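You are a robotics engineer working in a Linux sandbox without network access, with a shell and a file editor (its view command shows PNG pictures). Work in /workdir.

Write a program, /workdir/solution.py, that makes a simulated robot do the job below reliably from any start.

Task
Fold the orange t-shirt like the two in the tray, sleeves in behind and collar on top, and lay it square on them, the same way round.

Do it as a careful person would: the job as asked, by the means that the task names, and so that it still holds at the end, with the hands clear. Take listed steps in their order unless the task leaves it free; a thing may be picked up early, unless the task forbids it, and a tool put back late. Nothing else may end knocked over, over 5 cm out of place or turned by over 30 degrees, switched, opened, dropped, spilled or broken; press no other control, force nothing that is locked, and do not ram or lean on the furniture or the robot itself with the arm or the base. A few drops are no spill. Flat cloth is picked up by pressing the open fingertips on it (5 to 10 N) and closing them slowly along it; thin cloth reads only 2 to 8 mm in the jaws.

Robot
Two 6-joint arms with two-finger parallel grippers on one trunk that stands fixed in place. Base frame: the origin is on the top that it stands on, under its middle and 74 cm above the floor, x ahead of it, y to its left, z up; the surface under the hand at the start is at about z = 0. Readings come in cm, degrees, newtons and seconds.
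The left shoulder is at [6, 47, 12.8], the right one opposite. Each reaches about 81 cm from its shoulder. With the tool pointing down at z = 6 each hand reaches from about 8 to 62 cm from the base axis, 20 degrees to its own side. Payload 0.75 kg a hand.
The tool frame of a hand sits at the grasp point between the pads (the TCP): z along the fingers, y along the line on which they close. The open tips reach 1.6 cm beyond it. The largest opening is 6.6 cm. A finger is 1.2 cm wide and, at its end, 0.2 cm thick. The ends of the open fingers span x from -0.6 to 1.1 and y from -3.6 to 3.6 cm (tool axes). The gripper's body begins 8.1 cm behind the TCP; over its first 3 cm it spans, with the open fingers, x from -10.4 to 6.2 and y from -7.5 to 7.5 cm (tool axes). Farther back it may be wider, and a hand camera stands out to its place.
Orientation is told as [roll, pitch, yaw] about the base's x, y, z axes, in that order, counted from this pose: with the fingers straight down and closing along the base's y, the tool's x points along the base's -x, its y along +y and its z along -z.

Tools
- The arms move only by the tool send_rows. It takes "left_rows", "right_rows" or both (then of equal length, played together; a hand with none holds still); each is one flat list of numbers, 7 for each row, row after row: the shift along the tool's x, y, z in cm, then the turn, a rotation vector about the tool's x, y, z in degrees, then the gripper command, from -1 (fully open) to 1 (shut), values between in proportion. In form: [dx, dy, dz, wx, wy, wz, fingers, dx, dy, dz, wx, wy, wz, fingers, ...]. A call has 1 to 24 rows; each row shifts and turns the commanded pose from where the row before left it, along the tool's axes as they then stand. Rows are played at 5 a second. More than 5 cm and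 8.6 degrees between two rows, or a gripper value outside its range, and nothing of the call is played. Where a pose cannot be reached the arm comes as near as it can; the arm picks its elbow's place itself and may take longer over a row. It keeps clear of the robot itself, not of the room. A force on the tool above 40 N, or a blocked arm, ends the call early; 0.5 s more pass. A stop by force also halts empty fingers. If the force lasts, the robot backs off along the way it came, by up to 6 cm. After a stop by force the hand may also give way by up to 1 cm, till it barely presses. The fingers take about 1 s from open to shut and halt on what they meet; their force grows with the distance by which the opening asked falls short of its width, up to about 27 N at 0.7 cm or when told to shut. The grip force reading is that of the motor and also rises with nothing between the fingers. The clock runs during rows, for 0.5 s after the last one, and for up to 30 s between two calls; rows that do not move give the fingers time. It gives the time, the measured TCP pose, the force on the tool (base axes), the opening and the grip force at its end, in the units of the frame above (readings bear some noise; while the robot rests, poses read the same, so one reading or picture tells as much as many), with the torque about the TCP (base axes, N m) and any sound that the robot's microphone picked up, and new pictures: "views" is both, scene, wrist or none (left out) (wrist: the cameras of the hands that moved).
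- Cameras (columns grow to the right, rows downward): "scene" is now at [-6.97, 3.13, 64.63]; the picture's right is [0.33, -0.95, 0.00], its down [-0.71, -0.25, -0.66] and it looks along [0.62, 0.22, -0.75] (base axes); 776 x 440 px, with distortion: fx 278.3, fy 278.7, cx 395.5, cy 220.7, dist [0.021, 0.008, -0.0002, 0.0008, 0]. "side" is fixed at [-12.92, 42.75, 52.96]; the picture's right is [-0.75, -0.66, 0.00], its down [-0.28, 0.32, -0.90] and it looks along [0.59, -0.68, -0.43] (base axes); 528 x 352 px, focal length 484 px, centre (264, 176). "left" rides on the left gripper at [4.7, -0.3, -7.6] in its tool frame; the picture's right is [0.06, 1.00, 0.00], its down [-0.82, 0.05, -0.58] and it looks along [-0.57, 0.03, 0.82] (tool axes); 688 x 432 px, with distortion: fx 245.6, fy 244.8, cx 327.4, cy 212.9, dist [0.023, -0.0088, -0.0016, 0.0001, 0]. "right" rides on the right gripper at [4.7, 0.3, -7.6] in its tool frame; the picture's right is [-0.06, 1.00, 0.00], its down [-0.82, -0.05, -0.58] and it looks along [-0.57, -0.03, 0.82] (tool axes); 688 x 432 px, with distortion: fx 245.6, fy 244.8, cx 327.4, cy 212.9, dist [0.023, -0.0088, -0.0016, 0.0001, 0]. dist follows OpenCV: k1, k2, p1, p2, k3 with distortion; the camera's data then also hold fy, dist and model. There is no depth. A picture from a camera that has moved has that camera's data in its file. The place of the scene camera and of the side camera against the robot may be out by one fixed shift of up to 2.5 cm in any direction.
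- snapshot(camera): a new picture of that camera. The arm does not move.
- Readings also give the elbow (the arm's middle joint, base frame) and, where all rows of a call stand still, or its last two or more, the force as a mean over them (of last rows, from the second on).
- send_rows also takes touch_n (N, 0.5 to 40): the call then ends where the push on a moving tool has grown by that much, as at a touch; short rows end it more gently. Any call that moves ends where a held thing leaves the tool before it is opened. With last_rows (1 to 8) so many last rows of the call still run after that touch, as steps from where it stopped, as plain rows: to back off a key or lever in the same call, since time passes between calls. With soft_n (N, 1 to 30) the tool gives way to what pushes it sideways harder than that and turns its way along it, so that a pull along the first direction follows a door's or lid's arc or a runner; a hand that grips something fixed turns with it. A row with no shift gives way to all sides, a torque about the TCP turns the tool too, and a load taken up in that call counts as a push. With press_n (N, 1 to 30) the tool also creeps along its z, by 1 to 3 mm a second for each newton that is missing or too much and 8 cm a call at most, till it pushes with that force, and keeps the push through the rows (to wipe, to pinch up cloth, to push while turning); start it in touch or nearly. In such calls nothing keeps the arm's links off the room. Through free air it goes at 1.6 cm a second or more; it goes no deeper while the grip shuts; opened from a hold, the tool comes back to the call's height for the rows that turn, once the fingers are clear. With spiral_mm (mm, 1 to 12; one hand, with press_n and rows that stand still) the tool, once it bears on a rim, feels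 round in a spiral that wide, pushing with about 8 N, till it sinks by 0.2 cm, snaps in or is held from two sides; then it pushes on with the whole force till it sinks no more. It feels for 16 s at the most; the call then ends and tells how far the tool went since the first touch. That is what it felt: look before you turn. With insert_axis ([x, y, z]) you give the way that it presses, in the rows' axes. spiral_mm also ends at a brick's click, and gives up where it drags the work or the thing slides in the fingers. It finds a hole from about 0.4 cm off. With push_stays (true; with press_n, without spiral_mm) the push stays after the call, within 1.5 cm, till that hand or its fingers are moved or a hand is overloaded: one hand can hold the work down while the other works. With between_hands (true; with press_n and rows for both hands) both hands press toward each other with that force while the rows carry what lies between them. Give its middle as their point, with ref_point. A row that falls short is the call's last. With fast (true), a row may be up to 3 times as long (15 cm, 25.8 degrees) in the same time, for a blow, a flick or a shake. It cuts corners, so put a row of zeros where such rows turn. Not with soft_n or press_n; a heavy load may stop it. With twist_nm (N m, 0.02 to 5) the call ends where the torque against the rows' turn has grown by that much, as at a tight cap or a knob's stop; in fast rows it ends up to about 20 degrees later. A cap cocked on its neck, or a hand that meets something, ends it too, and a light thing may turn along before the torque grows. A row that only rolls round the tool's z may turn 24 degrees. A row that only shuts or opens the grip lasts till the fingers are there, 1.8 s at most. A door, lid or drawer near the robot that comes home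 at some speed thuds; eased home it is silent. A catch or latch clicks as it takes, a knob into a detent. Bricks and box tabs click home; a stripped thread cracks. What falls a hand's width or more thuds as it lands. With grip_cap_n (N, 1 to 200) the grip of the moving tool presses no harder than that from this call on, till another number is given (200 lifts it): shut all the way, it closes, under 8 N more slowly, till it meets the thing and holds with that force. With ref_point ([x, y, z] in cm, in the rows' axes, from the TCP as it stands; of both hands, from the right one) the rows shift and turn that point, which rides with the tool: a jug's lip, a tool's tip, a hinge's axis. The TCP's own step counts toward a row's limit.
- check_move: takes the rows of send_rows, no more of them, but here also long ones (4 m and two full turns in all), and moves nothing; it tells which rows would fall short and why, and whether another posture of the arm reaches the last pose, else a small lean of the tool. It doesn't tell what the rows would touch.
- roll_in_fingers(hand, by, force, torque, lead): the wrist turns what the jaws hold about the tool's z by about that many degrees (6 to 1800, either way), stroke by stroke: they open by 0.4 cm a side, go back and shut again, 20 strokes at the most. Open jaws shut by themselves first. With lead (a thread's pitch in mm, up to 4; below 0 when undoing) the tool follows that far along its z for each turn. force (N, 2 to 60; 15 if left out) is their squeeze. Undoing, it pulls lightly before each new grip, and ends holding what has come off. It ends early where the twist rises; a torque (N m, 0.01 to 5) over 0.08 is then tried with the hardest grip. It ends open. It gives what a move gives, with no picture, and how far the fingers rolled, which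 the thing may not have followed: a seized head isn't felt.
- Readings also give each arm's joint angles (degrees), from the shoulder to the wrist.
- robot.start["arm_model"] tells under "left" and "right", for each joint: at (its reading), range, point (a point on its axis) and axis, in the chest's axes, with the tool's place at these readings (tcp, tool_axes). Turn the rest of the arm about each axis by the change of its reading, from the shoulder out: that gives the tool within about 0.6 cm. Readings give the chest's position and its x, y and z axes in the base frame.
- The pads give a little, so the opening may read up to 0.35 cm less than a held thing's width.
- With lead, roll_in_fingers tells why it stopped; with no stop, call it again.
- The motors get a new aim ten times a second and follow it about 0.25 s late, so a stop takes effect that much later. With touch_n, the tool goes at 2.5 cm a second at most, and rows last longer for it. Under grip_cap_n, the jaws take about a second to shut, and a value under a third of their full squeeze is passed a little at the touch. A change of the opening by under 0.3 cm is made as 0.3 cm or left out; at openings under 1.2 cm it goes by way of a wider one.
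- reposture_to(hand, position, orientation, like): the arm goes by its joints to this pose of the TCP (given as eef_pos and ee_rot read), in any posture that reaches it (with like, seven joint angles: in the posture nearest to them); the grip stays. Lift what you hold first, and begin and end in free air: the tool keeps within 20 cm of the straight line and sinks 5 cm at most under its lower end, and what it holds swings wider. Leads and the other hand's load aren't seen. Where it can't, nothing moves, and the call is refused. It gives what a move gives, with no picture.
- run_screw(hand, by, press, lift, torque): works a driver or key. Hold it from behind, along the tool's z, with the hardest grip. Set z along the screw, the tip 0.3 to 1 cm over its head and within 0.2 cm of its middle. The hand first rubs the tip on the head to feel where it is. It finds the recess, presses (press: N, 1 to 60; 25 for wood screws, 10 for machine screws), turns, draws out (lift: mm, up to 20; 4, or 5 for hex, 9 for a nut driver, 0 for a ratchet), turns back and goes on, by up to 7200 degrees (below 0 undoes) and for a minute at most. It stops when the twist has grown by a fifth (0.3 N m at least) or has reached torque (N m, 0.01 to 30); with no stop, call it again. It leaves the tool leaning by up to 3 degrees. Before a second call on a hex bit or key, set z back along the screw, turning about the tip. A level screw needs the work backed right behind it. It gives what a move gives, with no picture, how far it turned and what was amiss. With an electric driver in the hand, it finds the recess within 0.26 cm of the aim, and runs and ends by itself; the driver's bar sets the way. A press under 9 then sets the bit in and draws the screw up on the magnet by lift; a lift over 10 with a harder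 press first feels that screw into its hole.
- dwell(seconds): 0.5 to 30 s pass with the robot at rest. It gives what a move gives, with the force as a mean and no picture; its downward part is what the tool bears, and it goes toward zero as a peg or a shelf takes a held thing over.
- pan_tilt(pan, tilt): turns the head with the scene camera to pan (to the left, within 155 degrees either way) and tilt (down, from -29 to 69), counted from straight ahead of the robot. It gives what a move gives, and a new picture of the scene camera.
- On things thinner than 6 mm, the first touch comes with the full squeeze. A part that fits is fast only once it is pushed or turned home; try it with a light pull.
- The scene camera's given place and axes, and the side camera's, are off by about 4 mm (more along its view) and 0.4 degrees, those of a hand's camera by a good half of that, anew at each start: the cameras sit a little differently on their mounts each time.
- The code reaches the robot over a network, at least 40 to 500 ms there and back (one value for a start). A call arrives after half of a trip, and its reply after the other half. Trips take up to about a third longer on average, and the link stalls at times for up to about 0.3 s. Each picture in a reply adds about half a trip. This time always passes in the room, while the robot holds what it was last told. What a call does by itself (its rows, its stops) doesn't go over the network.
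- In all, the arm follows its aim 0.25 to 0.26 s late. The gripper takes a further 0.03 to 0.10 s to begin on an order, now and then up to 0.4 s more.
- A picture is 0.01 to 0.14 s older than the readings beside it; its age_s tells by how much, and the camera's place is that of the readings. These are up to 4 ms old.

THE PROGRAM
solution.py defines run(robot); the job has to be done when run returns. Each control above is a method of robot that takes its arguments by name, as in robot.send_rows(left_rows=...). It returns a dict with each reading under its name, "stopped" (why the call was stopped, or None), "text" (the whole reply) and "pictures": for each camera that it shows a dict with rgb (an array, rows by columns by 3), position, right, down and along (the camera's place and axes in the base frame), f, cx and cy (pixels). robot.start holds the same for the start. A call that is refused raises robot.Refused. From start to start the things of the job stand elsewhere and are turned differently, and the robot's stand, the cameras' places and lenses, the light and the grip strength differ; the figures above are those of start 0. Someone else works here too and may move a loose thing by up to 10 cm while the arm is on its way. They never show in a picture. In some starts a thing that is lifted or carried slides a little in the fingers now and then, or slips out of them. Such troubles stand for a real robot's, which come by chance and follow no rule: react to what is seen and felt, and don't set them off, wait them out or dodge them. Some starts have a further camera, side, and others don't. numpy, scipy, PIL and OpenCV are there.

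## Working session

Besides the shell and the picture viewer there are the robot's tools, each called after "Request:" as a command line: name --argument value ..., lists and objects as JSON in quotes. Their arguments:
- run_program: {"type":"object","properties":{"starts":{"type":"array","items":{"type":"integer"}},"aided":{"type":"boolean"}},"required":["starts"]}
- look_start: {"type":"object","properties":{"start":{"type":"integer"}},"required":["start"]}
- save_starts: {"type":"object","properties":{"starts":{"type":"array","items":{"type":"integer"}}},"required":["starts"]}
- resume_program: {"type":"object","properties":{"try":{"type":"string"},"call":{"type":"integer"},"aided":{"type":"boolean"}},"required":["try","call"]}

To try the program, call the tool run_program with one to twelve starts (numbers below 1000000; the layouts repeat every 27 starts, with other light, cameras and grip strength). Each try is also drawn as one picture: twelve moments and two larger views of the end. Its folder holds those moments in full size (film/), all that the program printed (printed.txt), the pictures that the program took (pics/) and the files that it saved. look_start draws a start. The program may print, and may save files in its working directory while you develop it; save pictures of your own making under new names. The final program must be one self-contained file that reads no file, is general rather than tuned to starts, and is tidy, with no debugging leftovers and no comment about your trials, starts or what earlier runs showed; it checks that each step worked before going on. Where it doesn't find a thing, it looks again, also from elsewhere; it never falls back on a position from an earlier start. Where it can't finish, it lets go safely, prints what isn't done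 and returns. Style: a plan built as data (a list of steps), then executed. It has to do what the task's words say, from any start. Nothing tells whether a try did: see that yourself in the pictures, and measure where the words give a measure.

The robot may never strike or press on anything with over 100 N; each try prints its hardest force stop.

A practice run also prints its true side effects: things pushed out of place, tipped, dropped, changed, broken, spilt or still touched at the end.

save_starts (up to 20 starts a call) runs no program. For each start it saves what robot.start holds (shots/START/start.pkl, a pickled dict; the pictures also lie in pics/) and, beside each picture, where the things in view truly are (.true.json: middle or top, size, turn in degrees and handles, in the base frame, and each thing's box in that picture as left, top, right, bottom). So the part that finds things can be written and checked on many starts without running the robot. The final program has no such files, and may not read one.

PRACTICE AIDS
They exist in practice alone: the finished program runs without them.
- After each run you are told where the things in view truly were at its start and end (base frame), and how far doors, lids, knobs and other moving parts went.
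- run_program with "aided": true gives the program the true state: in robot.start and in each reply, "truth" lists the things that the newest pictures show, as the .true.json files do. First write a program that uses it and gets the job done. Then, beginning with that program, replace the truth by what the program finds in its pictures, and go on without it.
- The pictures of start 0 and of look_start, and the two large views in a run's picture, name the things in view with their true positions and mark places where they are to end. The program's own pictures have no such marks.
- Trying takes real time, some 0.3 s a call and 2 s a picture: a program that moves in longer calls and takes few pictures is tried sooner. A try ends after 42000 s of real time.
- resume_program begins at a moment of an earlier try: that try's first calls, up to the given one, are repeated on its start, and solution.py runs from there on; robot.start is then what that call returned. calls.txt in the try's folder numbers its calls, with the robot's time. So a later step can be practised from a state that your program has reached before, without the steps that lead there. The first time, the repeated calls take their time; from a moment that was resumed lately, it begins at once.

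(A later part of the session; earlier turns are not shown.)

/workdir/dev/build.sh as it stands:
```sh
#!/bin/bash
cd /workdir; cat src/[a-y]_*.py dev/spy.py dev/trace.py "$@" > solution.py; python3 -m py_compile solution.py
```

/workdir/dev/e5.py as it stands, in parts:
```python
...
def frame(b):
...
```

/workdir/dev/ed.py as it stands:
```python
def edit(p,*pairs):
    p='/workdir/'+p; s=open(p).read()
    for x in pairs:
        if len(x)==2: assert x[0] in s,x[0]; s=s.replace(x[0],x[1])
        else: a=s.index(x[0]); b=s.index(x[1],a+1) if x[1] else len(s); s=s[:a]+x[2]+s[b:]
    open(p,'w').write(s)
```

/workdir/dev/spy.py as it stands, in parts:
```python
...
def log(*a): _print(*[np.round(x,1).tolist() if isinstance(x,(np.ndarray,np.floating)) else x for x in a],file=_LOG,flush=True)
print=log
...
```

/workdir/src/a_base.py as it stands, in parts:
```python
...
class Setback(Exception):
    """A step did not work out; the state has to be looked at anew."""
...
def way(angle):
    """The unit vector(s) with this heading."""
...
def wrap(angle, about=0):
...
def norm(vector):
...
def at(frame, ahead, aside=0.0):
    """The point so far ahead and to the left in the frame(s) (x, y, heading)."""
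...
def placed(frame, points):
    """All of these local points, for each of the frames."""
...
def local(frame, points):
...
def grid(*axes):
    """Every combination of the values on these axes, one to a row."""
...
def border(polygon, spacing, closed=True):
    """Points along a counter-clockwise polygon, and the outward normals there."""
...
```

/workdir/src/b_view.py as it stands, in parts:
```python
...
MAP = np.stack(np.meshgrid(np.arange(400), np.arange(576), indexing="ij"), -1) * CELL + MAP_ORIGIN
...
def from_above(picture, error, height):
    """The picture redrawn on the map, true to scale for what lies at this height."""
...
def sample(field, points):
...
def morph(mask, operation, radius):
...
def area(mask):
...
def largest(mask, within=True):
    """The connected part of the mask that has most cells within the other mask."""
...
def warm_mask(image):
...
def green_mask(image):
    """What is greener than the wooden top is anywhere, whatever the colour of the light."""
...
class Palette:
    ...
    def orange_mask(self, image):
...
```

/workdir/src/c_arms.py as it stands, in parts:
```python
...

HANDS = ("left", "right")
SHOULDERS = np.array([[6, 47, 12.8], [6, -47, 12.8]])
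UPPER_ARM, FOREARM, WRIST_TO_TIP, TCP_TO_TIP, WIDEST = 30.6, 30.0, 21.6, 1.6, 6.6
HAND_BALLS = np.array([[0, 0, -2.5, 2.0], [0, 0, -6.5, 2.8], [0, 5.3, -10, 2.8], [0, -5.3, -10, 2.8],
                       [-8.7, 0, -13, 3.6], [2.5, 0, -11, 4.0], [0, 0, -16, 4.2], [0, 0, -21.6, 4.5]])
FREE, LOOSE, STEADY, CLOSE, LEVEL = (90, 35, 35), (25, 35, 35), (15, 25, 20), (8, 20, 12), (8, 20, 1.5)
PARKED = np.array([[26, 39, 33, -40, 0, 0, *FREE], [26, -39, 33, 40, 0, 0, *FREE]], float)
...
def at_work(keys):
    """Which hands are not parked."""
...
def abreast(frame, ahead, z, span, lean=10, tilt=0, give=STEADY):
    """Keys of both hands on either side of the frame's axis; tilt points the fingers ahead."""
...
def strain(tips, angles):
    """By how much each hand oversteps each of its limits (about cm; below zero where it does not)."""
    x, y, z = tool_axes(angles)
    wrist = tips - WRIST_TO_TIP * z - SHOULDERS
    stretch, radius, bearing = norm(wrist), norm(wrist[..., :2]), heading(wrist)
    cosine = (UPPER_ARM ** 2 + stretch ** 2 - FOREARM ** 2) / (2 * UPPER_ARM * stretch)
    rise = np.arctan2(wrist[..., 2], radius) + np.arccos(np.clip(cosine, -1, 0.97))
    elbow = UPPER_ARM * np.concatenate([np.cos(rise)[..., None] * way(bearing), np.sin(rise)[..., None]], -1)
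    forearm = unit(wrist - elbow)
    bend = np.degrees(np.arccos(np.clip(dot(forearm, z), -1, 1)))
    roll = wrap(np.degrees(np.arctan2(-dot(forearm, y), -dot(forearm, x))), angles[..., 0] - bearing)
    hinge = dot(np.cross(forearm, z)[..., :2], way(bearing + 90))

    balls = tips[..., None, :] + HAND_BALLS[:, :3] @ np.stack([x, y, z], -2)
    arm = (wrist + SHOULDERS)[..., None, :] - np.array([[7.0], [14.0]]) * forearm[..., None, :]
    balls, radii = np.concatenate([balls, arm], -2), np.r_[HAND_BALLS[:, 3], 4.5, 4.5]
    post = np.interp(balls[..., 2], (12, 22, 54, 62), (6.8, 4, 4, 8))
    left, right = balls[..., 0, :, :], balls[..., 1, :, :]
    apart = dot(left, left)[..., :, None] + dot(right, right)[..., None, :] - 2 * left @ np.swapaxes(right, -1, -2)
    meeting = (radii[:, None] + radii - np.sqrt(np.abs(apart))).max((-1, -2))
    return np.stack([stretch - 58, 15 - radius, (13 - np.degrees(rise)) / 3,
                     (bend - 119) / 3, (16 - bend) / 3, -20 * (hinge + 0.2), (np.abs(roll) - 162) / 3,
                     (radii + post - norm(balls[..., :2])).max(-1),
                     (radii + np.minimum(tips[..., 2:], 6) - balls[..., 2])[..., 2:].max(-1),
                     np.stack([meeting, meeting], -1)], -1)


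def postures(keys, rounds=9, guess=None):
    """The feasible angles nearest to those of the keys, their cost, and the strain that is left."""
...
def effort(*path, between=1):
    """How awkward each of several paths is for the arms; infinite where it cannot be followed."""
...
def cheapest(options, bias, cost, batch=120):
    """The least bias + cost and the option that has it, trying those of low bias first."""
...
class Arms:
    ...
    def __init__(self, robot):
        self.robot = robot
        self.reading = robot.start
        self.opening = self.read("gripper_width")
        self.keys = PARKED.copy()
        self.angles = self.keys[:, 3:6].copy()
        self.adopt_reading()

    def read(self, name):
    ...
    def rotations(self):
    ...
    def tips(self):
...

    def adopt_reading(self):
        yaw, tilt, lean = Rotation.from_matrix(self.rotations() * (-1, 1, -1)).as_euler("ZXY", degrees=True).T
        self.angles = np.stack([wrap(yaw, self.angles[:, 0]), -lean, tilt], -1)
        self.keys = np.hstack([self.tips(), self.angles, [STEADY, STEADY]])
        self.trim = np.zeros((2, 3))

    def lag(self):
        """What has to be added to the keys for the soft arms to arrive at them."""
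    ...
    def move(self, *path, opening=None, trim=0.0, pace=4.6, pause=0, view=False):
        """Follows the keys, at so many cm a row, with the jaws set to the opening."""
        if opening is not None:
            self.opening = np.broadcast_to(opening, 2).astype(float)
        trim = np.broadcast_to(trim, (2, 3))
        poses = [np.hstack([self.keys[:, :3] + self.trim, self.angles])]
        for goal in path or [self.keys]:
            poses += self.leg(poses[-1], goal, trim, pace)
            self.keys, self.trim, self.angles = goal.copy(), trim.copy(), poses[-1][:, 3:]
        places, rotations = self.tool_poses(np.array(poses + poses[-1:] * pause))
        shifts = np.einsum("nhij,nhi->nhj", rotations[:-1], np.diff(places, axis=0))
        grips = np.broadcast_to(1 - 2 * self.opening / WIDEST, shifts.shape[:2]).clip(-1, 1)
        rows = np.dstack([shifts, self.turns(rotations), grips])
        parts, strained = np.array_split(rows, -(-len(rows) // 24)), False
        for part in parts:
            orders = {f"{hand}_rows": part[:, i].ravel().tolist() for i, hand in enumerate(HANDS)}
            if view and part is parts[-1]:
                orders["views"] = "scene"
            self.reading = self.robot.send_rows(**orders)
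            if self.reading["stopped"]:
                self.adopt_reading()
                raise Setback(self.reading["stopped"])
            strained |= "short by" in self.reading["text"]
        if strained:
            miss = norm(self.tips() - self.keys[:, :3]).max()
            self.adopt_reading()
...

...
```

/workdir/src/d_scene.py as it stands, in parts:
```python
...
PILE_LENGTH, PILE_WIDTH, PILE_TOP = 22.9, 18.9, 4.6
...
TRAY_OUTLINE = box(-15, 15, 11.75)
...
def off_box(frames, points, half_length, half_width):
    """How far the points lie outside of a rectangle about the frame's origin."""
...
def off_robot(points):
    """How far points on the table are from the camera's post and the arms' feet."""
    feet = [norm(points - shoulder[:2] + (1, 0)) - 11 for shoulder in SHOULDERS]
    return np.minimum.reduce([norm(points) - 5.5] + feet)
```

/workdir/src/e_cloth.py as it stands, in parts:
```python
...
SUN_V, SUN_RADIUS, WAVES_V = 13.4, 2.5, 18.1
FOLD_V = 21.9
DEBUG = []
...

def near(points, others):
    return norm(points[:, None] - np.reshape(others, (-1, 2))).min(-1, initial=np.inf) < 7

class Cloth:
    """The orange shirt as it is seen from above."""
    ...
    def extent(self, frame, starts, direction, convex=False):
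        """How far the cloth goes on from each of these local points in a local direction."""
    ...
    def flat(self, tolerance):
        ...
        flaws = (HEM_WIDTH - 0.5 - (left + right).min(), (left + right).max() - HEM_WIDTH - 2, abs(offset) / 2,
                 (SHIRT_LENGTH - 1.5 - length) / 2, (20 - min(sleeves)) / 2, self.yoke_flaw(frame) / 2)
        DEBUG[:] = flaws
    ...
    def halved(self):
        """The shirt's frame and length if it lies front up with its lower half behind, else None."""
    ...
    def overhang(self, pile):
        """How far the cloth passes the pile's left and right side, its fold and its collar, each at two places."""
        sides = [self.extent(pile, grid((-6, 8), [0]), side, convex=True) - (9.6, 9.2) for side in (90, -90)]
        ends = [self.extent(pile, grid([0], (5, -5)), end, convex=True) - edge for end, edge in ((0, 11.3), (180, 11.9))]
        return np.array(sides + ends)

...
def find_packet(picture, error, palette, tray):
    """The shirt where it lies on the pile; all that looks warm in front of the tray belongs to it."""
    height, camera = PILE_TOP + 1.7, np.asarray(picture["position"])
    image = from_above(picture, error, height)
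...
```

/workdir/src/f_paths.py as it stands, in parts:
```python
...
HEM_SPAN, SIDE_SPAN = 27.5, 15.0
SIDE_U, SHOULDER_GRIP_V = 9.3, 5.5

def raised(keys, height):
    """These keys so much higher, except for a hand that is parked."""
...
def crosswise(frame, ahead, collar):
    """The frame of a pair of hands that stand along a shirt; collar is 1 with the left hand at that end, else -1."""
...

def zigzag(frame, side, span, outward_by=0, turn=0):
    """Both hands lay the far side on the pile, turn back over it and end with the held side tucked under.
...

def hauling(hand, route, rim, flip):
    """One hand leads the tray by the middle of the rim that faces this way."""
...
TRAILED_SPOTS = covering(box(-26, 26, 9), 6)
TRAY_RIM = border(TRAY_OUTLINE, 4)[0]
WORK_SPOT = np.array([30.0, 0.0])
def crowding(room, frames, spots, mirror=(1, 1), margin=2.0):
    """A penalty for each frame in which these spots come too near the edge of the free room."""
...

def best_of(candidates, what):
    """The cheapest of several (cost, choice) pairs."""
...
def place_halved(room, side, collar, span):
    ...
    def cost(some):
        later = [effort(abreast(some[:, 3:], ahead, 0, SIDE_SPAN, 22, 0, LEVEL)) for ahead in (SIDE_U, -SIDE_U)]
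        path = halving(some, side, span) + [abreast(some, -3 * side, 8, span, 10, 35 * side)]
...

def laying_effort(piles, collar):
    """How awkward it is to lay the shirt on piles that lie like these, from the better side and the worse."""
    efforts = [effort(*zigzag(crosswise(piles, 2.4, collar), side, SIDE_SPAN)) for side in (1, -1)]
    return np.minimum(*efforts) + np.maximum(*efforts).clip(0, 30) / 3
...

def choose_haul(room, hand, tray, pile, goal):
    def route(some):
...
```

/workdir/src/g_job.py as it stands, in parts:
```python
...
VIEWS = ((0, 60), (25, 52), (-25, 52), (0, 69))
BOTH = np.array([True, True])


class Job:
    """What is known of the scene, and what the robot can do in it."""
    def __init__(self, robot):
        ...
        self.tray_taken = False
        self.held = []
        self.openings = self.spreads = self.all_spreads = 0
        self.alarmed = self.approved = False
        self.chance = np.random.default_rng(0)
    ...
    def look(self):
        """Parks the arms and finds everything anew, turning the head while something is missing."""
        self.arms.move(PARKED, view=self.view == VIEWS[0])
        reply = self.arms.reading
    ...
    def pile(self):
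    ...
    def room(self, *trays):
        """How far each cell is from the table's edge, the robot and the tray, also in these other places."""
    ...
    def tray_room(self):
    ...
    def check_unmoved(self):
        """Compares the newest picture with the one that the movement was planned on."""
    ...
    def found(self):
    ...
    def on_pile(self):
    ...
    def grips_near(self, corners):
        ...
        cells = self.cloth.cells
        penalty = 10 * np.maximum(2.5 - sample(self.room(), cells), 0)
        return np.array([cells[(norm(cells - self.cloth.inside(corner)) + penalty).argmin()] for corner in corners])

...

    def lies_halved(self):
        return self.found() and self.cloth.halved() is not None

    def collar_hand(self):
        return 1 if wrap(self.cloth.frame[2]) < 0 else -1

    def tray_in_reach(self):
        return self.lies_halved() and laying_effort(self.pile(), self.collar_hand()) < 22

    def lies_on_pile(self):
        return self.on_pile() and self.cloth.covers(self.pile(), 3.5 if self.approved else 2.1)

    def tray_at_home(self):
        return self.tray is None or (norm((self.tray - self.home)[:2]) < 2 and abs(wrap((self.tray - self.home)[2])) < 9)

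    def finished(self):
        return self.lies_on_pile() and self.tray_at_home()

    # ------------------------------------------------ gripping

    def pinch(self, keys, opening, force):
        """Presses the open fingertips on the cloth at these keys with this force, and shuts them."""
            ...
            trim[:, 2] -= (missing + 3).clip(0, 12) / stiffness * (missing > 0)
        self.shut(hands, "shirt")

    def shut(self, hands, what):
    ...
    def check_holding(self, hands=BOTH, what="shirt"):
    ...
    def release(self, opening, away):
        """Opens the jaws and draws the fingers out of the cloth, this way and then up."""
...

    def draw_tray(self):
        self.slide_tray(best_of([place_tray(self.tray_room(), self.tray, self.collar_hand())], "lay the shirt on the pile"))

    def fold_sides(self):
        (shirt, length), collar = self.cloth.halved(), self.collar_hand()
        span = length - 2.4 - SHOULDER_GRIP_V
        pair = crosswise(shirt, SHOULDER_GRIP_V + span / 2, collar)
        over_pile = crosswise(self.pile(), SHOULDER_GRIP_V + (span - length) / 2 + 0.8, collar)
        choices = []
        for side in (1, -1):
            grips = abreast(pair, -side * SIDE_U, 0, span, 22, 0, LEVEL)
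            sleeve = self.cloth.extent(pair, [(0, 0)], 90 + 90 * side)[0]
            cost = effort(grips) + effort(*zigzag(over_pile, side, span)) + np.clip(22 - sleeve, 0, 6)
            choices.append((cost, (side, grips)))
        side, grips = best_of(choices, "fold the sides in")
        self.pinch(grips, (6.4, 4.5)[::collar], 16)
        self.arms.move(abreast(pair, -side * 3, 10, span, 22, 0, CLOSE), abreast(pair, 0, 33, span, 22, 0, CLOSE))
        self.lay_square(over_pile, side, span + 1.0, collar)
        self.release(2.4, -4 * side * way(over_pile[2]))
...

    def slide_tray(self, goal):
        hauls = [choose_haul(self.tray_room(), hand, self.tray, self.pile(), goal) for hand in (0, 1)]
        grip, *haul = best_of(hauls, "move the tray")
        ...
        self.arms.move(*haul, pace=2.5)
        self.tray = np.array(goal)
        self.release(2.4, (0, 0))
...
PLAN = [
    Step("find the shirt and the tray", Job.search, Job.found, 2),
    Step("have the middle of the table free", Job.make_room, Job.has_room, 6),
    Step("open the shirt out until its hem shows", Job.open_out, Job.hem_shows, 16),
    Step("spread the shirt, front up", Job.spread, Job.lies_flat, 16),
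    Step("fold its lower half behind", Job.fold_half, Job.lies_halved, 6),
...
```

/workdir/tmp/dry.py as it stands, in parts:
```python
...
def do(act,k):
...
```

```bash
cd /workdir && cat > tmp/t4.py <<'E'
exec(open('/workdir/dev/vt.py').read())
np.set_printoptions(precision=1,suppress=True,sign=' ',floatmode='fixed',linewidth=200)
out=[]
for d in glob.glob('runs/0[23]?_start*'):
    if not os.path.exists(d+'/rec.pkl'): continue
    for x in pickle.load(open(d+'/rec.pkl','rb')):
        if len(x)!=3: continue
        k,tag,r=x
        if not isinstance(r,dict) or 'left_ee_rot' not in r: continue
        for i,h in enumerate(HANDS):
            R=Rotation.from_euler('xyz',r[h+'_ee_rot'],degrees=True).as_matrix()*(-1,1,-1); tip=np.array(r[h+'_eef_pos'])+1.6*R[:,2]
            b=tip+HAND_BALLS[:,:3]@R.T; dist=norm(b[:,:2]-SHOULDERS[i,:2])-HAND_BALLS[:,3]
            hit=any(h+' hand' in l and "robot's body" in l for l in r['text'].split('\n'))
            if hit or dist.min()<13: out.append((dist.min(),d[5:],k,h,hit,tip,dist,b[dist.argmin(),2]))
out.sort(key=lambda x:x[0]); last=None
for o in out:
    if last is None or norm(o[5]-last)>0.6: print(*o[1:])
    last=o[5]
E
python3 tmp/t4.py | head -60
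```

```text
033_start80 83 right True [ 12.0 -37.0  20.6] [  8.8   7.3   2.2  12.7   7.5   6.7   7.7  10.1] 27.46280553740224
028_start37 12 right False [  8.6 -29.9  43.9] [ 13.9  11.2  15.0   5.4  11.3   8.0   8.1   9.1] 50.01988325918268
033_start67 54 right False [ 20.0 -42.4  11.6] [ 12.5  11.5   6.4  16.7  10.3  11.1  10.4  10.8] 20.230398626012995
033_start67 53 right False [ 20.5 -42.7   3.2] [ 12.8  11.8   6.6  16.9  10.3  11.3  10.5  10.8] 11.742800633457232
033_start67 50 right True [ 20.5 -42.6   2.3] [ 12.9  11.8   6.7  16.9  10.3  11.4  10.4  10.4] 11.01643697494043
025_start4 77 left False [ 21.5  36.6  15.7] [ 15.7  13.5  16.9   8.4   7.1  12.7  10.6  10.8] 29.116219559566865
033_start67 58 right False [ 20.2 -43.2  17.4] [ 12.8  12.2   7.2  17.5  12.1  11.9  11.3  11.3] 27.346162668189613
033_start67 56 right True [ 20.3 -43.3   8.6] [ 12.8  12.2   7.3  17.6  12.2  11.9  11.3  11.4] 18.544986148499625
025_start7 86 left False [ 15.9  33.0  15.4] [ 14.1  11.9  11.7  11.4  18.6   7.3   9.4  10.0] 22.628162894409616
033_start67 57 right False [ 20.3 -43.3   8.6] [ 12.9  12.2   7.3  17.6  12.2  12.0  11.4  11.5] 18.59498614849963
033_start67 68 right False [ 20.3 -43.2  13.0] [ 12.9  12.3   7.3  17.7  12.2  12.0  11.4  11.5] 22.927861818163024
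033_start67 42 right False [ 21.4 -43.0  11.1] [ 13.6  12.5   7.3  17.3  10.1  12.0  10.8  10.7] 19.48651752075361
033_start67 75 right True [ 20.6 -43.3   4.8] [ 13.1  12.4   7.4  17.7  12.2  12.0  11.3  11.3] 14.614115338044565
033_start67 41 right False [ 21.6 -43.0   2.5] [ 13.8  12.6   7.4  17.4  10.2  12.1  10.8  10.7] 10.853838509695565
033_start67 73 right False [ 20.5 -43.2  12.7] [ 13.1  12.4   7.4  17.8  12.5  12.1  11.6  11.6] 22.677861818163024
033_start67 40 right True [ 21.7 -43.0   2.5] [ 13.8  12.6   7.5  17.4  10.2  12.1  10.8  10.6] 10.837134853891346
033_start67 65 right True [ 20.7 -43.2   4.7] [ 13.2  12.5   7.5  17.8  12.3  12.1  11.4  11.4] 14.542385125302548
033_start67 83 right False [ 20.5 -43.1  12.6] [ 13.1  12.5   7.5  17.9  12.5  12.2  11.6  11.7] 22.59814124743562
033_start67 71 right True [ 20.8 -43.3   4.5] [ 13.3  12.6   7.5  17.9  12.4  12.2  11.5  11.5] 14.352385125302547
033_start67 63 right False [ 20.9 -43.1  11.8] [ 13.5  12.8   7.7  18.1  12.6  12.3  11.7  11.7] 21.66982671178527
032_start63 60 left False [ 18.3  34.2  15.2] [ 14.7  12.5  13.0  11.1  19.0   7.8   9.6   9.8] 23.130746986103834
033_start67 61 right True [ 21.3 -43.2   3.7] [ 13.7  12.9   7.8  18.2  12.6  12.4  11.6  11.5] 13.483509461453655
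032_start61 80 left False [ 16.6  33.4  15.1] [ 14.4  12.4  12.7  11.6  19.2   7.8   9.8  10.1] 23.291205669064567
033_start67 39 right False [ 22.6 -42.8   2.4] [ 14.7  13.4   8.0  18.0  10.9  12.6  11.1  10.7] 10.633939037199326
033_start57 57 right False [ 10.2 -35.5  25.8] [ 10.6  10.4  15.0   8.1  17.7   8.3  10.5  11.1] 36.47449280342836
033_start67 38 right True [ 22.8 -42.9   2.5] [ 14.9  13.5   8.1  18.1  11.0  12.7  11.1  10.6] 10.723574874341496
033_start68 62 left False [ 18.2  34.5  20.8] [ 15.0  13.7  18.6   8.3  15.3  11.8  11.6  11.3] 30.019122360766488
033_start80 81 right False [ 17.4 -33.5  12.3] [ 15.2  13.8   8.4  18.5  15.7  11.6  11.4  10.9] 21.556611659561078
033_start80 82 right False [ 17.6 -33.6  22.0] [ 15.2  13.8   8.4  18.5  15.7  11.7  11.5  11.0] 31.269304030812314
033_start57 17 right False [  5.5 -32.0   0.4] [ 13.0  12.2  13.8  12.2  19.9   8.4  10.6  10.3] 11.373949225799265
033_start80 80 right False [ 17.8 -33.4   5.1] [ 15.5  14.1   8.6  18.7  15.8  11.8  11.5  10.9] 14.258838440626803
033_start80 59 right False [ 11.9 -32.3  18.6] [ 13.6  12.5   8.6  16.7  17.5   9.6  10.6  10.1] 28.826676824549985
033_start57 11 right True [  5.6 -31.8   0.7] [ 13.2  12.3  14.0  12.4  20.1   8.6  10.8  10.5] 11.658526918446515
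033_start80 64 right False [ 12.6 -31.9  20.1] [ 14.2  12.9   8.7  17.1  17.3  10.0  10.6  10.1] 30.13210835652216
033_start57 10 right False [  5.6 -31.7   3.5] [ 13.3  12.4  14.1  12.5  20.2   8.7  10.9  10.6] 14.498398076235269
033_start80 54 right False [ 12.9 -31.7  21.5] [ 14.4  13.1   8.9  17.3  17.5  10.2  10.9  10.3] 31.474218333102762
033_start80 69 right False [ 10.1 -32.7  20.3] [ 12.8  11.9   8.9  15.9  18.1   9.0  10.4  10.1] 30.69949028644177
032_start54 55 left False [ 17.7  31.9  15.1] [ 16.1  14.0  14.5  12.6  20.2   9.2  10.6  10.1] 23.64180027509836
033_start79 79 left False [ 24.4  41.4  22.6] [ 16.6  15.1  20.0   9.5  15.0  13.5  13.5  14.1] 30.245181186304393
020_start19 15 right False [ 19.7 -38.8  27.9] [ 14.0  13.2  12.6  15.2  20.8   9.5  11.7  11.4] 38.90004136325067
033_start80 77 right False [ 17.9 -32.3  12.5] [ 16.4  14.9   9.6  19.5  17.0  12.6  12.4  11.8] 21.797969676478097
020_start19 14 right False [ 19.7 -38.6  27.9] [ 14.1  13.2  12.7  15.3  20.9   9.6  11.8  11.4] 38.82095744359415
028_start23 66 left False [ 13.7  27.7  14.9] [ 17.6  15.1  14.1  14.5  20.3   9.8  10.6   9.6] 31.165363658390092
033_start79 76 left False [ 24.7  41.2  11.7] [ 16.9  15.3  20.1   9.6  15.1  13.6  13.4  13.8] 19.246101433506603
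033_start79 66 left False [ 15.9  29.8  15.7] [ 16.9  14.6  14.6  13.6  20.6   9.7  10.9  10.2] 23.981362572765015
033_start80 76 right False [ 18.2 -32.2   5.4] [ 16.7  15.1   9.7  19.7  17.0  12.7  12.4  11.7] 14.495515333337526
026_start4 11 left False [ 24.1  35.6  15.5] [ 18.3  15.8  19.1  10.3   9.8  14.5  11.8  11.1] 28.880453918307886
028_start23 65 left False [ 17.5  27.8   6.6] [ 19.2  16.5  16.1  14.9  21.3  11.1  11.5   9.8] 23.186996409387987
032_start56 51 left False [ 21.7  36.5  21.6] [ 16.5  15.3  20.2   9.8  16.7  13.5  13.4  13.1] 30.83611164488093
025_start7 84 left False [ 19.9  32.8   7.1] [ 16.9  14.7  15.6  12.8  20.6   9.9  10.9  10.0] 15.94962835022212
032_start64 61 left False [ 17.2  28.5  12.3] [ 18.8  16.6  18.2  13.8  21.0  11.8  12.0   9.9] 32.2435382092511
025_start7 85 left False [ 19.9  32.8   7.1] [ 17.0  14.8  15.7  12.7  20.6   9.9  10.9  10.0] 15.94963235126475
028_start23 81 left False [  6.2  20.2  52.9] [ 23.2  20.0  16.0  20.8  21.2  14.5  13.1  10.0] 68.67961776680336
032_start64 59 left False [ 18.0  26.0   6.8] [ 20.8  17.9  17.1  16.2  21.9  12.3  12.1  10.0] 22.831915943164127
032_start63 59 left False [ 22.2  33.3   7.0] [ 18.2  15.9  17.4  12.8  20.9  11.1  11.5  10.0] 25.173416068487438
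025_start7 83 left False [ 19.9  32.6   7.2] [ 17.0  14.9  15.7  12.9  20.7  10.0  11.0  10.1] 16.094365915947193
028_start23 64 left False [ 17.4  27.2   6.9] [ 19.6  16.9  16.4  15.3  21.6  11.5  11.8  10.1] 23.462844107045896
028_start37 65 left False [ 13.5  30.2  22.1] [ 15.9  14.3  17.3  11.2  19.5  10.4  11.2  10.1] 42.85792264523576
032_start54 43 left False [ 21.5  30.7   7.0] [ 19.3  16.8  17.6  14.0  21.5  11.7  11.8  10.1] 24.49385000712709
032_start63 43 left False [ 22.4  32.4   7.0] [ 18.9  16.4  17.8  13.3  21.2  11.5  11.8  10.1] 25.059891630561836Traceback (most recent call last):
  File "/workdir/tmp/t4.py", line 17, in <module>
    if last is None or norm(o[5]-last)>0.6: print(*o[1:])
                                            ~~~~~^^^^^^^^
BrokenPipeError: [Errno 32] Broken pipe
```

```bash
cd /workdir && cp -r src tmp/src_033 && cat > tmp/e1.py <<'E'
import sys; sys.path.insert(0,'dev')
from ed import edit
edit('src/c_arms.py',
('''    post = np.interp(balls[..., 2], (12, 22, 54, 62), (6.8, 4, 4, 8))
''','''    post = np.interp(balls[..., 2], (12, 22, 54, 62), (6.8, 4, 4, 8))
    column = np.interp(balls[..., 2], (12, 16, 24, 32), (9.2, 8, 7.5, 3))
'''),
('''                     (radii + post - norm(balls[..., :2])).max(-1),
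''','''                     (radii + post - norm(balls[..., :2])).max(-1),
                     (radii + column - norm(balls[..., :2] - SHOULDERS[:, None, :2]))[..., :-2].max(-1),
'''),
('''HANDS = ("left", "right")
''','''HANDS = ("left", "right")
BOTH = np.array([True, True])
'''),
('''        self.angles = self.keys[:, 3:6].copy()
        self.adopt_reading()
''','''        self.angles, self.trim = self.keys[:, 3:6].copy(), np.zeros((2, 3))
        self.adopt_reading(BOTH)
'''),
('    def adopt_reading','    def lag','''    def adopt_reading(self, hands):
        """Takes these hands to have been told to go where they are."""
        yaw, tilt, lean = Rotation.from_matrix(self.rotations() * (-1, 1, -1)).as_euler("ZXY", degrees=True).T
        self.angles[hands] = np.stack([wrap(yaw, self.angles[:, 0]), -lean, tilt], -1)[hands]
        self.keys[hands] = np.hstack([self.tips(), self.angles, [STEADY, STEADY]])[hands]
        self.trim[hands] = 0

    def park(self, view):
        self.move(PARKED, view=view)
        self.adopt_reading(norm(self.tips() - PARKED[:, :3]) > 1.3)

'''),
('''        parts, strained = np.array_split(rows, -(-len(rows) // 24)), False
''','''        parts, strained = np.array_split(rows, -(-len(rows) // 24)), ~BOTH
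'''),
('''                self.adopt_reading()
                raise Setback(self.reading["stopped"])''','    def leg','''                self.adopt_reading(BOTH)
                raise Setback(self.reading["stopped"])
            strained |= [f"{hand} hand out of reach" in self.reading["text"] for hand in HANDS]
        missed = norm(self.tips() - self.keys[:, :3]) > 3.5
        self.adopt_reading(strained)
        if (strained & missed).any():
            raise Setback("a hand fell short of its place")

'''),
)
edit('src/d_scene.py',
('''    feet = [norm(points''','\n\n\n','''    x, aside = points[..., 0], np.abs(np.abs(points[..., 1]) - SHOULDERS[0, 1]) - 10
    feet = np.maximum.reduce([x - 16.5, aside, (np.abs(x - 6) - 4.2 + aside) / np.sqrt(2)])
    return np.minimum(norm(points) - 5.5, feet)'''))
edit('src/e_cloth.py',
('FOLD_V = 21.9','FOLD_V = 22.6'),
('(20 - min(sleeves)) / 2,','(19.5 - min(sleeves)) / 2.5,'),
('''- (9.6, 9.2) for side in (90, -90)]
        ends = [self.extent(pile, grid([0], (5, -5)), end, convex=True) - edge for end, edge in ((0, 11.3), (180, 11.9))]
''','''- (9.8, 9.5) for side in (90, -90)]
        ends = [self.extent(pile, grid([0], (5, -5)), end, convex=True) - 11.7 for end in (0, 180)]
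'''),
('''    height, camera = PILE_TOP + 1.7''','\n\n\n','''    height, camera = PILE_TOP + 2.4, np.asarray(picture["position"])

    def behind(lower):
        return camera[:2] + (MAP - camera[:2]) * (camera[2] - lower) / (camera[2] - height)

    image = from_above(picture, error, height)
    in_front = off_box(tray, behind(0), 15, 11.75) < -1
    mask = palette.orange_mask(image) | morph(warm_mask(image) & ~green_mask(image) & in_front, cv2.MORPH_OPEN, 0.5)
    mask = largest(ndimage.binary_fill_holes(mask), in_front)
    mask &= sample(mask, 2 * MAP - behind(PILE_TOP + 0.6)) > 0.5
    return Cloth(image, mask) if area(mask) > 80 else None'''),
('''"""The shirt where it lies on the pile; all that looks warm in front of the tray belongs to it."""''','''"""The shirt where it lies on the pile: all that looks warm in front of the tray, less its visible flanks."""'''),
)
edit('src/f_paths.py',
('SIDE_U, SHOULDER_GRIP_V = 9.3, 5.5','SIDE_U, SHOULDER_GRIP_V = 9.7, 6.0'),
('def zigzag','def hauling','''def zigzag(frame, side, collar, span, outward_by=0, turn=0):
    """Both hands lay the far side on the pile, turn back over it and end with the held side tucked under.

    The far side can be laid farther outward, and turned about the middle of its fold. The hand
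    at the fold's end has the stiffer cloth, so it is carried a little higher and farther back.
    """
    keys, fold_hand = [], int(collar > 0)
    for ahead, z, tilt, share in ((-5.5, 31.5, 0, 1), (12, 17.5, 0, 1), (2.6, 9.8, 18, 0.45), (-7, 3, 35, 0)):
        fold = at(frame, side * (PILE_WIDTH / 2 + share * outward_by))
        fold = np.concatenate([fold, frame[..., 2:] + share * turn], -1)
        keys.append(abreast(fold, side * (ahead - PILE_WIDTH / 2), PILE_TOP + z, span, 22, side * tilt, CLOSE))
        keys[-1][..., fold_hand, :2] -= side * 1.3 * (1 - share) * way(frame[..., 2])
        keys[-1][..., fold_hand, 2] += share
    return keys


def patting(frame, ahead, span):
    """Both hands press one side of the folded shirt down and rise again."""
    return [abreast(frame, ahead, PILE_TOP + z, span, 41 - 1.1 * span, 0, CLOSE) for z in (8, 0, 8)]


def tray_route(start, goal, delay, bow):
    """Frames of the tray on a way that bulges by the bow; with a delay above 1 it turns late, below 1 early."""
    turn = wrap(goal[2] - start[2])
    return [np.concatenate([start[:2] + share * (goal - start)[:2] + np.sqrt(4 * share * (1 - share)) * bow,
                            start[2] + turn * share ** np.asarray(delay)[..., None]], -1)
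            for share in np.linspace(0, 1, 11)]


'''),
('TRAY_RIM = border(TRAY_OUTLINE, 4)[0]','TRAY_RIM = border(TRAY_OUTLINE, 3)[0]'),
('def best_of','''def scraping(trays):
    """A penalty for each of these frames of the tray in which it comes near the robot."""
    return 10 * np.maximum(2 - off_robot(placed(trays, TRAY_RIM)).min(-1), 0) ** 3


def best_of'''),
('zigzag(crosswise(piles, 2.4, collar), side, SIDE_SPAN)','zigzag(crosswise(piles, 2.2, collar), side, collar, SIDE_SPAN)'),
('def choose_haul','','''def choose_haul(room, hand, tray, pile, goal, whim):
    def route(some):
        return tray_route(tray, goal, some[..., 2], some[..., 3:])

    options = grid((0, 90, 180, 270), (1, -1), (0.5, 1, 2.5), (-3, 0, 3), (-3, 0, 3))
    pushed = np.maximum(-way(tray[2] + options[:, 0]) @ (goal - tray)[:2], 0)
    gap = off_box(pile, placed(tray, way(options[:, 0]) * (15, 11.75)), PILE_LENGTH / 2, PILE_WIDTH / 2)
    bias = (sum(2 * crowding(room, frames, TRAY_RIM, margin=1.0) + scraping(frames) for frames in route(options)[1:-1])
            + np.abs(np.log(options[:, 2])) + norm(options[:, 3:]) + pushed / 10 + 6 * (options[:, 0] == 180)
            + 12 * (3.5 - gap).clip(0, 2) ** 2 + whim(len(options)) + np.repeat(whim(8), len(options) // 8))
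    cost, option = cheapest(options, bias, lambda some: effort(*hauling(hand, route(some)[::2], *some.T[:2]), between=0))
    return cost, hauling(hand, route(option), *option[:2])


'''))
edit('src/g_job.py',
('BOTH = np.array([True, True])\n',''),
('''        self.held = []
        self.openings = self.spreads = self.all_spreads = 0
''','''        self.held, self.missed = [], []
        self.openings = self.spreads = self.all_spreads = self.hauls = 0
'''),
('self.arms.move(PARKED, view=self.view == VIEWS[0])','self.arms.park(view=self.view == VIEWS[0])'),
('''sample(self.room(), cells), 0)
''','''sample(self.room(), cells), 0) + 10 * near(cells, self.missed, 2.5)
'''),
('''(norm((self.tray - self.home)[:2]) < 2 and abs(wrap((self.tray - self.home)[2])) < 9)''','''(norm(self.tray[:2] - self.home[:2]) < 2.7
                                     and abs(wrap(self.tray[2] - self.home[2])) < 10)'''),
('''        self.shut(hands, "shirt")
''','''        self.missed += list(keys[hands, :2])
        self.shut(hands, "shirt")
        self.missed = []
'''),
('(span - length) / 2 + 0.8, collar)','(span - length) / 2, collar)'),
('effort(*zigzag(over_pile, side, span))','effort(*zigzag(over_pile, side, collar, span))'),
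('        self.lay_square(over_pile','    def slide_tray','''        self.lay_square(over_pile, side, collar, span + 0.3)
        self.release(2.4, -4 * side * way(over_pile[2]))
        for ahead, apart in ((-6.8, 17), (6.8, 17), (7.2, 8)):
            *press, rise = patting(crosswise(self.pile(), 0.3, collar), side * ahead, apart)
            self.arms.move(*press, opening=3.5, pace=3)
            self.arms.move(rise)

    def lay_square(self, frame, side, collar, span):
        """Lays the hanging shirt on the pile, and lifts it and lays it anew while its edges miss the pile's."""
        far = int(side != collar)
        aim = np.zeros(3)
        for tolerance in (0.6, 0.7, 0.8, 1.0, 1.3, np.inf):
            aimed = np.r_[at(frame, 0, -collar * aim[2]), frame[2]]
            touch, turn, middle, end = zigzag(aimed, side, collar, span, aim[0], aim[1] * side * collar)
            self.arms.move(raised(touch, 5), raised(touch, 1), pause=3)
            self.check_holding()
            self.arms.move(touch, turn, trim=self.arms.lag() * (0.5, 0.5, 1), pace=2.5)
            self.arms.move(middle, end, trim=self.arms.lag() * (0, 0, 1), pace=2.5)
            self.arms.move(trim=self.arms.lag(), view=True)
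            packet = find_packet(self.arms.reading["pictures"]["scene"], self.error, self.palette, self.tray)
            if packet is None:
                raise Setback("the shirt doesn't show on the pile")
            over = packet.overhang(self.pile())
            misses = np.array([over[far].sum() + 1, over[far, 1] - over[far, 0], over[2, far] - over[3, far]]) / 2
            log("LAY", side, collar, aim, misses, over, packet.frame is not None)
            if np.abs(misses).max() < tolerance:
                return
            aim = np.clip(aim - misses * (1.5, 6, 0.6), (-4, -15, -2.5), (5, 15, 2.5))
            self.arms.move(*(abreast(aimed, 2 * side, PILE_TOP + z, span - 1.3, 22, 0, CLOSE) for z in (14, 26)))

    def return_tray(self):
        self.approved = True
        places = self.home + grid(*[np.arange(-1.5, 1.6, 0.25)] * 2, [0])
        self.slide_tray(places[np.argmin(scraping(places) + 8 * norm(places - self.home) ** 2)])

'''),
('''        hauls = [choose_haul''','''        self.tray = np.array(goal)''','''        def whim(count):
            return self.chance.uniform(0, 12 * min(self.hauls, 3), count)

        hauls = [choose_haul(self.tray_room(), hand, self.tray, self.pile(), goal, whim) for hand in (0, 1)]
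        grip, *haul = best_of(hauls, "move the tray")
        hands = at_work(grip)
        self.arms.move(raised(grip, 13), raised(grip, 4.5), opening=2.8, view=True)
        self.check_unmoved()
        self.hauls += 1
        self.arms.move(grip, trim=np.c_[self.arms.lag()[:, :2], [-0.4, -0.4]] * hands[:, None], pace=2.5)
        if self.arms.tips()[hands, 2].max() > 1.3:
            raise Setback("a finger has come down on the tray's rim or the pile")
        self.shut(hands, "tray")
        self.tray_taken = True
        self.arms.move(*haul, pace=3)
        self.hauls = 0
'''))
edit('src/e_cloth.py',('''def near(points, others):
    return norm(points[:, None] - np.reshape(others, (-1, 2))).min(-1, initial=np.inf) < 7''','''def near(points, others, radius=7):
    return norm(points[:, None] - np.reshape(others, (-1, 2))).min(-1, initial=np.inf) < radius'''))
E
python3 tmp/e1.py && cat > dev/x34.py <<'E'
LIMIT=240
def measure(job,tag,side,collar):
    t=job.robot.truth; o,g=t['orange t-shirt'],t['folded green t-shirt']; P=np.r_[g['centre'][:2],g['yaw']-90]; s=-side*collar
    if 'corners' not in o: log('M',tag,'no corners'); return
    c=np.c_[local(P,np.array(o['corners'])[:,:2])*(1,s),np.array(o['corners'])[:,2]]; q=np.array([c[(c[:,:2]@d).argmax()] for d in ((-1,-1),(1,-1),(-1,1),(1,1))])
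    log('M',tag,collar,side,np.r_[q[:,1],q[[0,2,1,3],0],local(P,o['neck'][:2])*(1,s),o['top_z']])
_lay,_fs=Job.lay_square,Job.fold_sides
def lay_square(self,frame,side,collar,span): self.sc=(side,collar); _lay(self,frame,side,collar,span)
def fold_sides(self):
    _fs(self)
    if self.robot.truth: measure(self,'fin',*self.sc)
Job.fold_sides=fold_sides; Job.lay_square=lay_square
PLAN[6]=PLAN[6]._replace(act=fold_sides)
E
dev/build.sh dev/x34.py && python3 tmp/dry.py 2>&1 | tail -32 | cut -c1-220
```

```text
search cpu 0.0+0.6 sim 3 [1, 1, 0, 0, 0, 0, 0, 0] 0.0 [38.1, 36.2, -2.6]
open_out cpu 1.3+0.2 sim 20 [1, 1, 0, 0, 0, 0, 0, 0] 0.0 [38.1, 36.2, -2.5]
open_out cpu 1.3+0.2 sim 20 [1, 1, 1, 0, 0, 0, 0, 0] 0.1 [38.1, 36.2, -2.5]
spread cpu 1.1+0.2 sim 20 [1, 1, 1, 0, 0, 0, 0, 0] 0.0 [38.1, 36.2, -2.5]
flaws [0.2, -1.8, 0.9, 0.2, 1.4, 0.7]
fold_half cpu 2.2+0.3 sim 18 [1, 1, 0, 0, 1, 0, 0, 0] 0.1 [38.1, 36.2, -2.5]
draw_tray cpu 1.7+0.8 sim 16 [1, 0, 0, 0, 1, 1, 0, 0] 0.0 [32.7, 23.8, -84.2]
setback the arms have no way to fold the sides in
fold_sides cpu 0.1+0.8 sim 1 [1, 0, 0, 0, 0, 0, 0, 0] 0.0 [32.7, 23.8, -84.2]
return_tray cpu 1.1+0.2 sim 16 [1, 1, 0, 0, 0, 0, 0, 0] 0.0 [38.1, 36.2, -2.6]
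make_room cpu 1.1+0.2 sim 16 [1, 1, 0, 0, 0, 0, 0, 0] 0.0 [38.1, 36.2, -2.6]
let_go cpu 0.0+0.2 sim 1 [1, 1, 0, 0, 0, 0, 0, 0] 0.0 [38.1, 36.2, -2.6]
open_out cpu 1.1+0.8 sim 19 [1, 1, 0, 0, 0, 0, 0, 0] 0.0 [35.6, 27.3, 5.8]
open_out cpu 0.9+0.2 sim 20 [1, 1, 0, 0, 0, 0, 0, 0] 0.0 [38.1, 36.2, -2.6]
```

```bash
cd /workdir && cat > tmp/e2.py <<'E'
import sys; sys.path.insert(0,'dev')
from ed import edit
edit('src/f_paths.py',
('def laying_effort','def choose_haul','''def laying_effort(piles, collar, sides):
    """How awkward it is to lay the shirt on piles that lie like these, from the better side and the worse."""
    efforts = [effort(*zigzag(crosswise(piles, 2.2, collar), side, collar, SIDE_SPAN)) for side in sides]
    return np.min(efforts, 0) + np.max(efforts, 0).clip(0, 30) / 3


def place_tray(room, tray, collar, sides=(1, -1)):
    options = grid(range(22, 40, 3), range(-26, 27, 4), np.arange(-60, 61, 10) - 90 * collar)
    bias = (5 * crowding(room, options, TRAY_RIM) + (norm(options[:, :2] - tray[:2]) / 5) ** 2
            + (wrap(options[:, 2] - tray[2]) / 22) ** 2 + np.maximum(20 - np.abs(options[:, 1]), 0))
    return cheapest(options, bias, lambda some: laying_effort(some, collar, sides), batch=40)


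'''))
edit('src/g_job.py',
('    def lies_halved','    def lies_on_pile','''    def collar_hand(self):
        return 1 if wrap(self.cloth.frame[2]) < 0 else -1

    def side_grips(self):
        """The frame and span of the hands over the halved shirt, and the sides toward which they can fold it."""
        shirt, length = self.cloth.halved()
        span = length - FOLD_GRIP_INSET - SHOULDER_GRIP_V
        pair = crosswise(shirt, SHOULDER_GRIP_V + span / 2, self.collar_hand())
        return pair, span, [side for side in (1, -1) if np.isfinite(effort(side_pinch(pair, side, span)))]

    def lies_halved(self):
        return self.found() and not self.on_pile() and self.cloth.halved() is not None and any(self.side_grips()[2])

    def tray_in_reach(self):
        return (self.lies_halved()
                and laying_effort(self.pile(), self.collar_hand(), self.side_grips()[2]) < 22 + 12 * self.draws)

'''),
('self.all_spreads = self.hauls = 0','self.all_spreads = self.hauls = self.draws = 0'),
('''        self.openings = self.spreads = self.all_spreads = 0
''','''        self.openings = self.spreads = self.all_spreads = self.draws = 0
'''),
('    def draw_tray','''        self.arms.move(abreast(pair, -side * 3''','''    def draw_tray(self):
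        berth = place_tray(self.tray_room(), self.tray, self.collar_hand(), self.side_grips()[2])
        self.slide_tray(best_of([berth], "lay the shirt on the pile"))
        self.draws += 1

    def fold_sides(self):
        (pair, span, sides), collar = self.side_grips(), self.collar_hand()
        over_pile = crosswise(self.pile(), (SHOULDER_GRIP_V - FOLD_GRIP_INSET) / 2, collar)
        choices = []
        for side in sides:
            sleeve = self.cloth.extent(pair, [(0, 0)], 90 + 90 * side)[0]
            cost = effort(side_pinch(pair, side, span)) + effort(*zigzag(over_pile, side, collar, span)).clip(0, 200)
            choices.append((cost + np.clip(22 - sleeve, 0, 6), side))
        side = best_of(choices, "fold the sides in")
        self.pinch(side_pinch(pair, side, span), (6.4, 4.5)[::collar], 16)
'''))
edit('src/f_paths.py',
('SIDE_U, SHOULDER_GRIP_V = 9.7, 6.0','SIDE_U, SHOULDER_GRIP_V, FOLD_GRIP_INSET = 9.7, 6.0, 2.4'),
('def zigzag','''def side_pinch(frame, side, span):
    """Both hands stand on the line along which one side of the halved shirt is to be folded."""
    return abreast(frame, -side * SIDE_U, 0, span, 22, 0, LEVEL)


def zigzag'''),
('[effort(abreast(some[:, 3:], ahead, 0, SIDE_SPAN, 22, 0, LEVEL)) for ahead in (SIDE_U, -SIDE_U)]','[effort(side_pinch(some[:, 3:], either, SIDE_SPAN)) for either in (1, -1)]'))
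E
python3 tmp/e2.py; dev/build.sh dev/x34.py && python3 tmp/dry.py 2>&1 | tail -32 | cut -c1-220
```

```text
search cpu 0.0+0.6 sim 3 [1, 1, 0, 0, 0, 0, 0, 0] 0.0 [38.1, 36.2, -2.6]
open_out cpu 1.3+0.2 sim 20 [1, 1, 0, 0, 0, 0, 0, 0] 0.0 [38.1, 36.2, -2.5]
open_out cpu 1.3+0.2 sim 20 [1, 1, 1, 0, 0, 0, 0, 0] 0.1 [38.1, 36.2, -2.5]
spread cpu 1.1+0.2 sim 20 [1, 1, 1, 0, 0, 0, 0, 0] 0.1 [38.1, 36.2, -2.5]
flaws [0.2, -1.8, 0.9, 0.2, 1.4, 0.7]
fold_half cpu 2.0+0.2 sim 18 [1, 1, 0, 0, 0, 0, 0, 0] 0.1 [38.1, 36.2, -2.5]
Traceback (most recent call last):
  File "/workdir/tmp/dry.py", line 17, in <module>
    do(Job.search,0); do(Job.open_out,1); do(Job.open_out,3); do(Job.spread,3); log("flaws",np.array(DEBUG)); job.all_spreads=20; do(Job.fold_half,4); do(Job.draw_tray,5); do(Job.fold_sides,6); do(Job.return_tray,0); do(
                                                                                                                                                       ~~^^^^^^^^^^^^^^^^^
  File "/workdir/tmp/dry.py", line 13, in do
    try: act(job)
         ~~~^^^^^
  File "<string>", line 1200, in draw_tray
  File "<string>", line 903, in place_tray
  File "<string>", line 345, in cheapest
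  File "<string>", line 903, in <lambda>
  File "<string>", line 896, in laying_effort
ValueError: zero-size array to reduction operation minimum which has no identity
```

```bash
cd /workdir && sed '/^do(Job.search/,$d' tmp/dry.py > tmp/t5.py && cat >> tmp/t5.py <<'E'
do(Job.search,0); do(Job.let_go,4)
pair,span,sides=job.side_grips(); log(pair,span,job.cloth.frame)
for s in (1,-1):
    k=side_pinch(pair,s,span); a,c,l=postures(k); log(k[:,:6],a,c,l,strain(k[:,:3],a))
E
python3 tmp/t5.py
```

```text
search cpu 0.0+0.6 sim 3 [1, 1, 0, 0, 0, 0, 0, 0] 0.0 [38.1, 36.2, -2.6]
let_go cpu 0.0+0.2 sim 1 [1, 1, 0, 0, 0, 0, 0, 0] 0.1 [38.1, 36.2, -2.5]
[27.8, -17.5, -89.2] 13.3 [40.1, -14.9, 191.3]
[[34.3, -7.7, 0.0, -179.2, 22.0, 0.0], [21.0, -7.9, 0.0, 0.8, 22.0, 0.0]] [[-177.8, -17.9, 0.5], [0.8, 26.9, -0.0]] 90.6 1.4 [[1.4, -43.9, -2.9, -13.9, -20.5, -22.7, -18.5, -13.1, -43.4, -6.1, 1.3], [-18.1, -24.3, -14.8, -22.6, -11.8, -16.8, -19.3, -4.5, -23.4, -4.7, 1.3]]
[[34.5, -27.1, 0.0, -179.2, 22.0, 0.0], [21.2, -27.3, 0.0, 0.8, 22.0, 0.0]] [[-239.3, -46.5, 2.5], [0.5, 38.7, -0.2]] 645.7 5.9 [[5.9, -48.9, -1.0, -28.4, -6.0, -14.9, -0.5, -12.8, -51.0, 1.0, -4.6], [-37.9, -4.7, -22.5, -24.7, -9.6, -10.6, -8.7, -17.0, -5.0, -3.0, -4.6]]
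```

```bash
cd /workdir && cat dev/fake.py; ls shots | tr '\n' ' '
```

```text
# kinematic stand-in used only to catch programming errors before a real run
import numpy as np, pickle, json, sys, os
from scipy.spatial.transform import Rotation as Rot
R0=np.diag([-1.,1,-1])
class Fake:
    class Refused(Exception): pass
    def __init__(s,i,script):
        s.start=pickle.load(open(f'/workdir/shots/{i}/start.pkl','rb')); s.truth=json.load(open(f'/workdir/shots/{i}/pics/000_scene.true.json'))['things']
        s.start['truth']=s.truth; s.t=0; s.script=script; s.n=0
        s.p={h:(np.array(s.start[h+'_eef_pos']),Rot.from_euler('xyz',s.start[h+'_ee_rot'],degrees=True).as_matrix()@R0) for h in('left','right')}
    def out(s,cam=None):
        s.n+=1; s.t+=0.8; r=dict(s.start); r['pictures']={cam:s.start['pictures'][cam]} if cam else {}; r['time_s']=round(s.t,1)
        for h,(p,R) in s.p.items(): r[h+'_eef_pos']=list(p); r[h+'_ee_rot']=list(np.round(Rot.from_matrix(R@R0).as_euler('xyz',degrees=True),1))
        s.script(s); return r
    def send_rows(s,**k):
        for h in s.p:
            if h+'_rows' in k:
                rows=np.reshape(k[h+'_rows'],(-1,7)); assert len(rows)<=24; n=len(rows)
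                for x in rows:
                    p,R=s.p[h]; assert np.linalg.norm(x[:3])<=5 and np.linalg.norm(x[3:6])<=8.6,x
                    s.p[h]=(p+R@x[:3],R@Rot.from_rotvec(x[3:6],degrees=True).as_matrix())
        s.t+=n*0.2; return s.out()
    def snapshot(s,camera): return s.out(camera)
    def pan_tilt(s,pan,tilt): return s.out('scene')
0 1 10 11 12 13 14 15 16 17 18 19 2 20 21 22 23 24 25 26 27 28 29 3 30 31 32 33 34 35 36 37 38 39 4 5 6 7 8 9 
```

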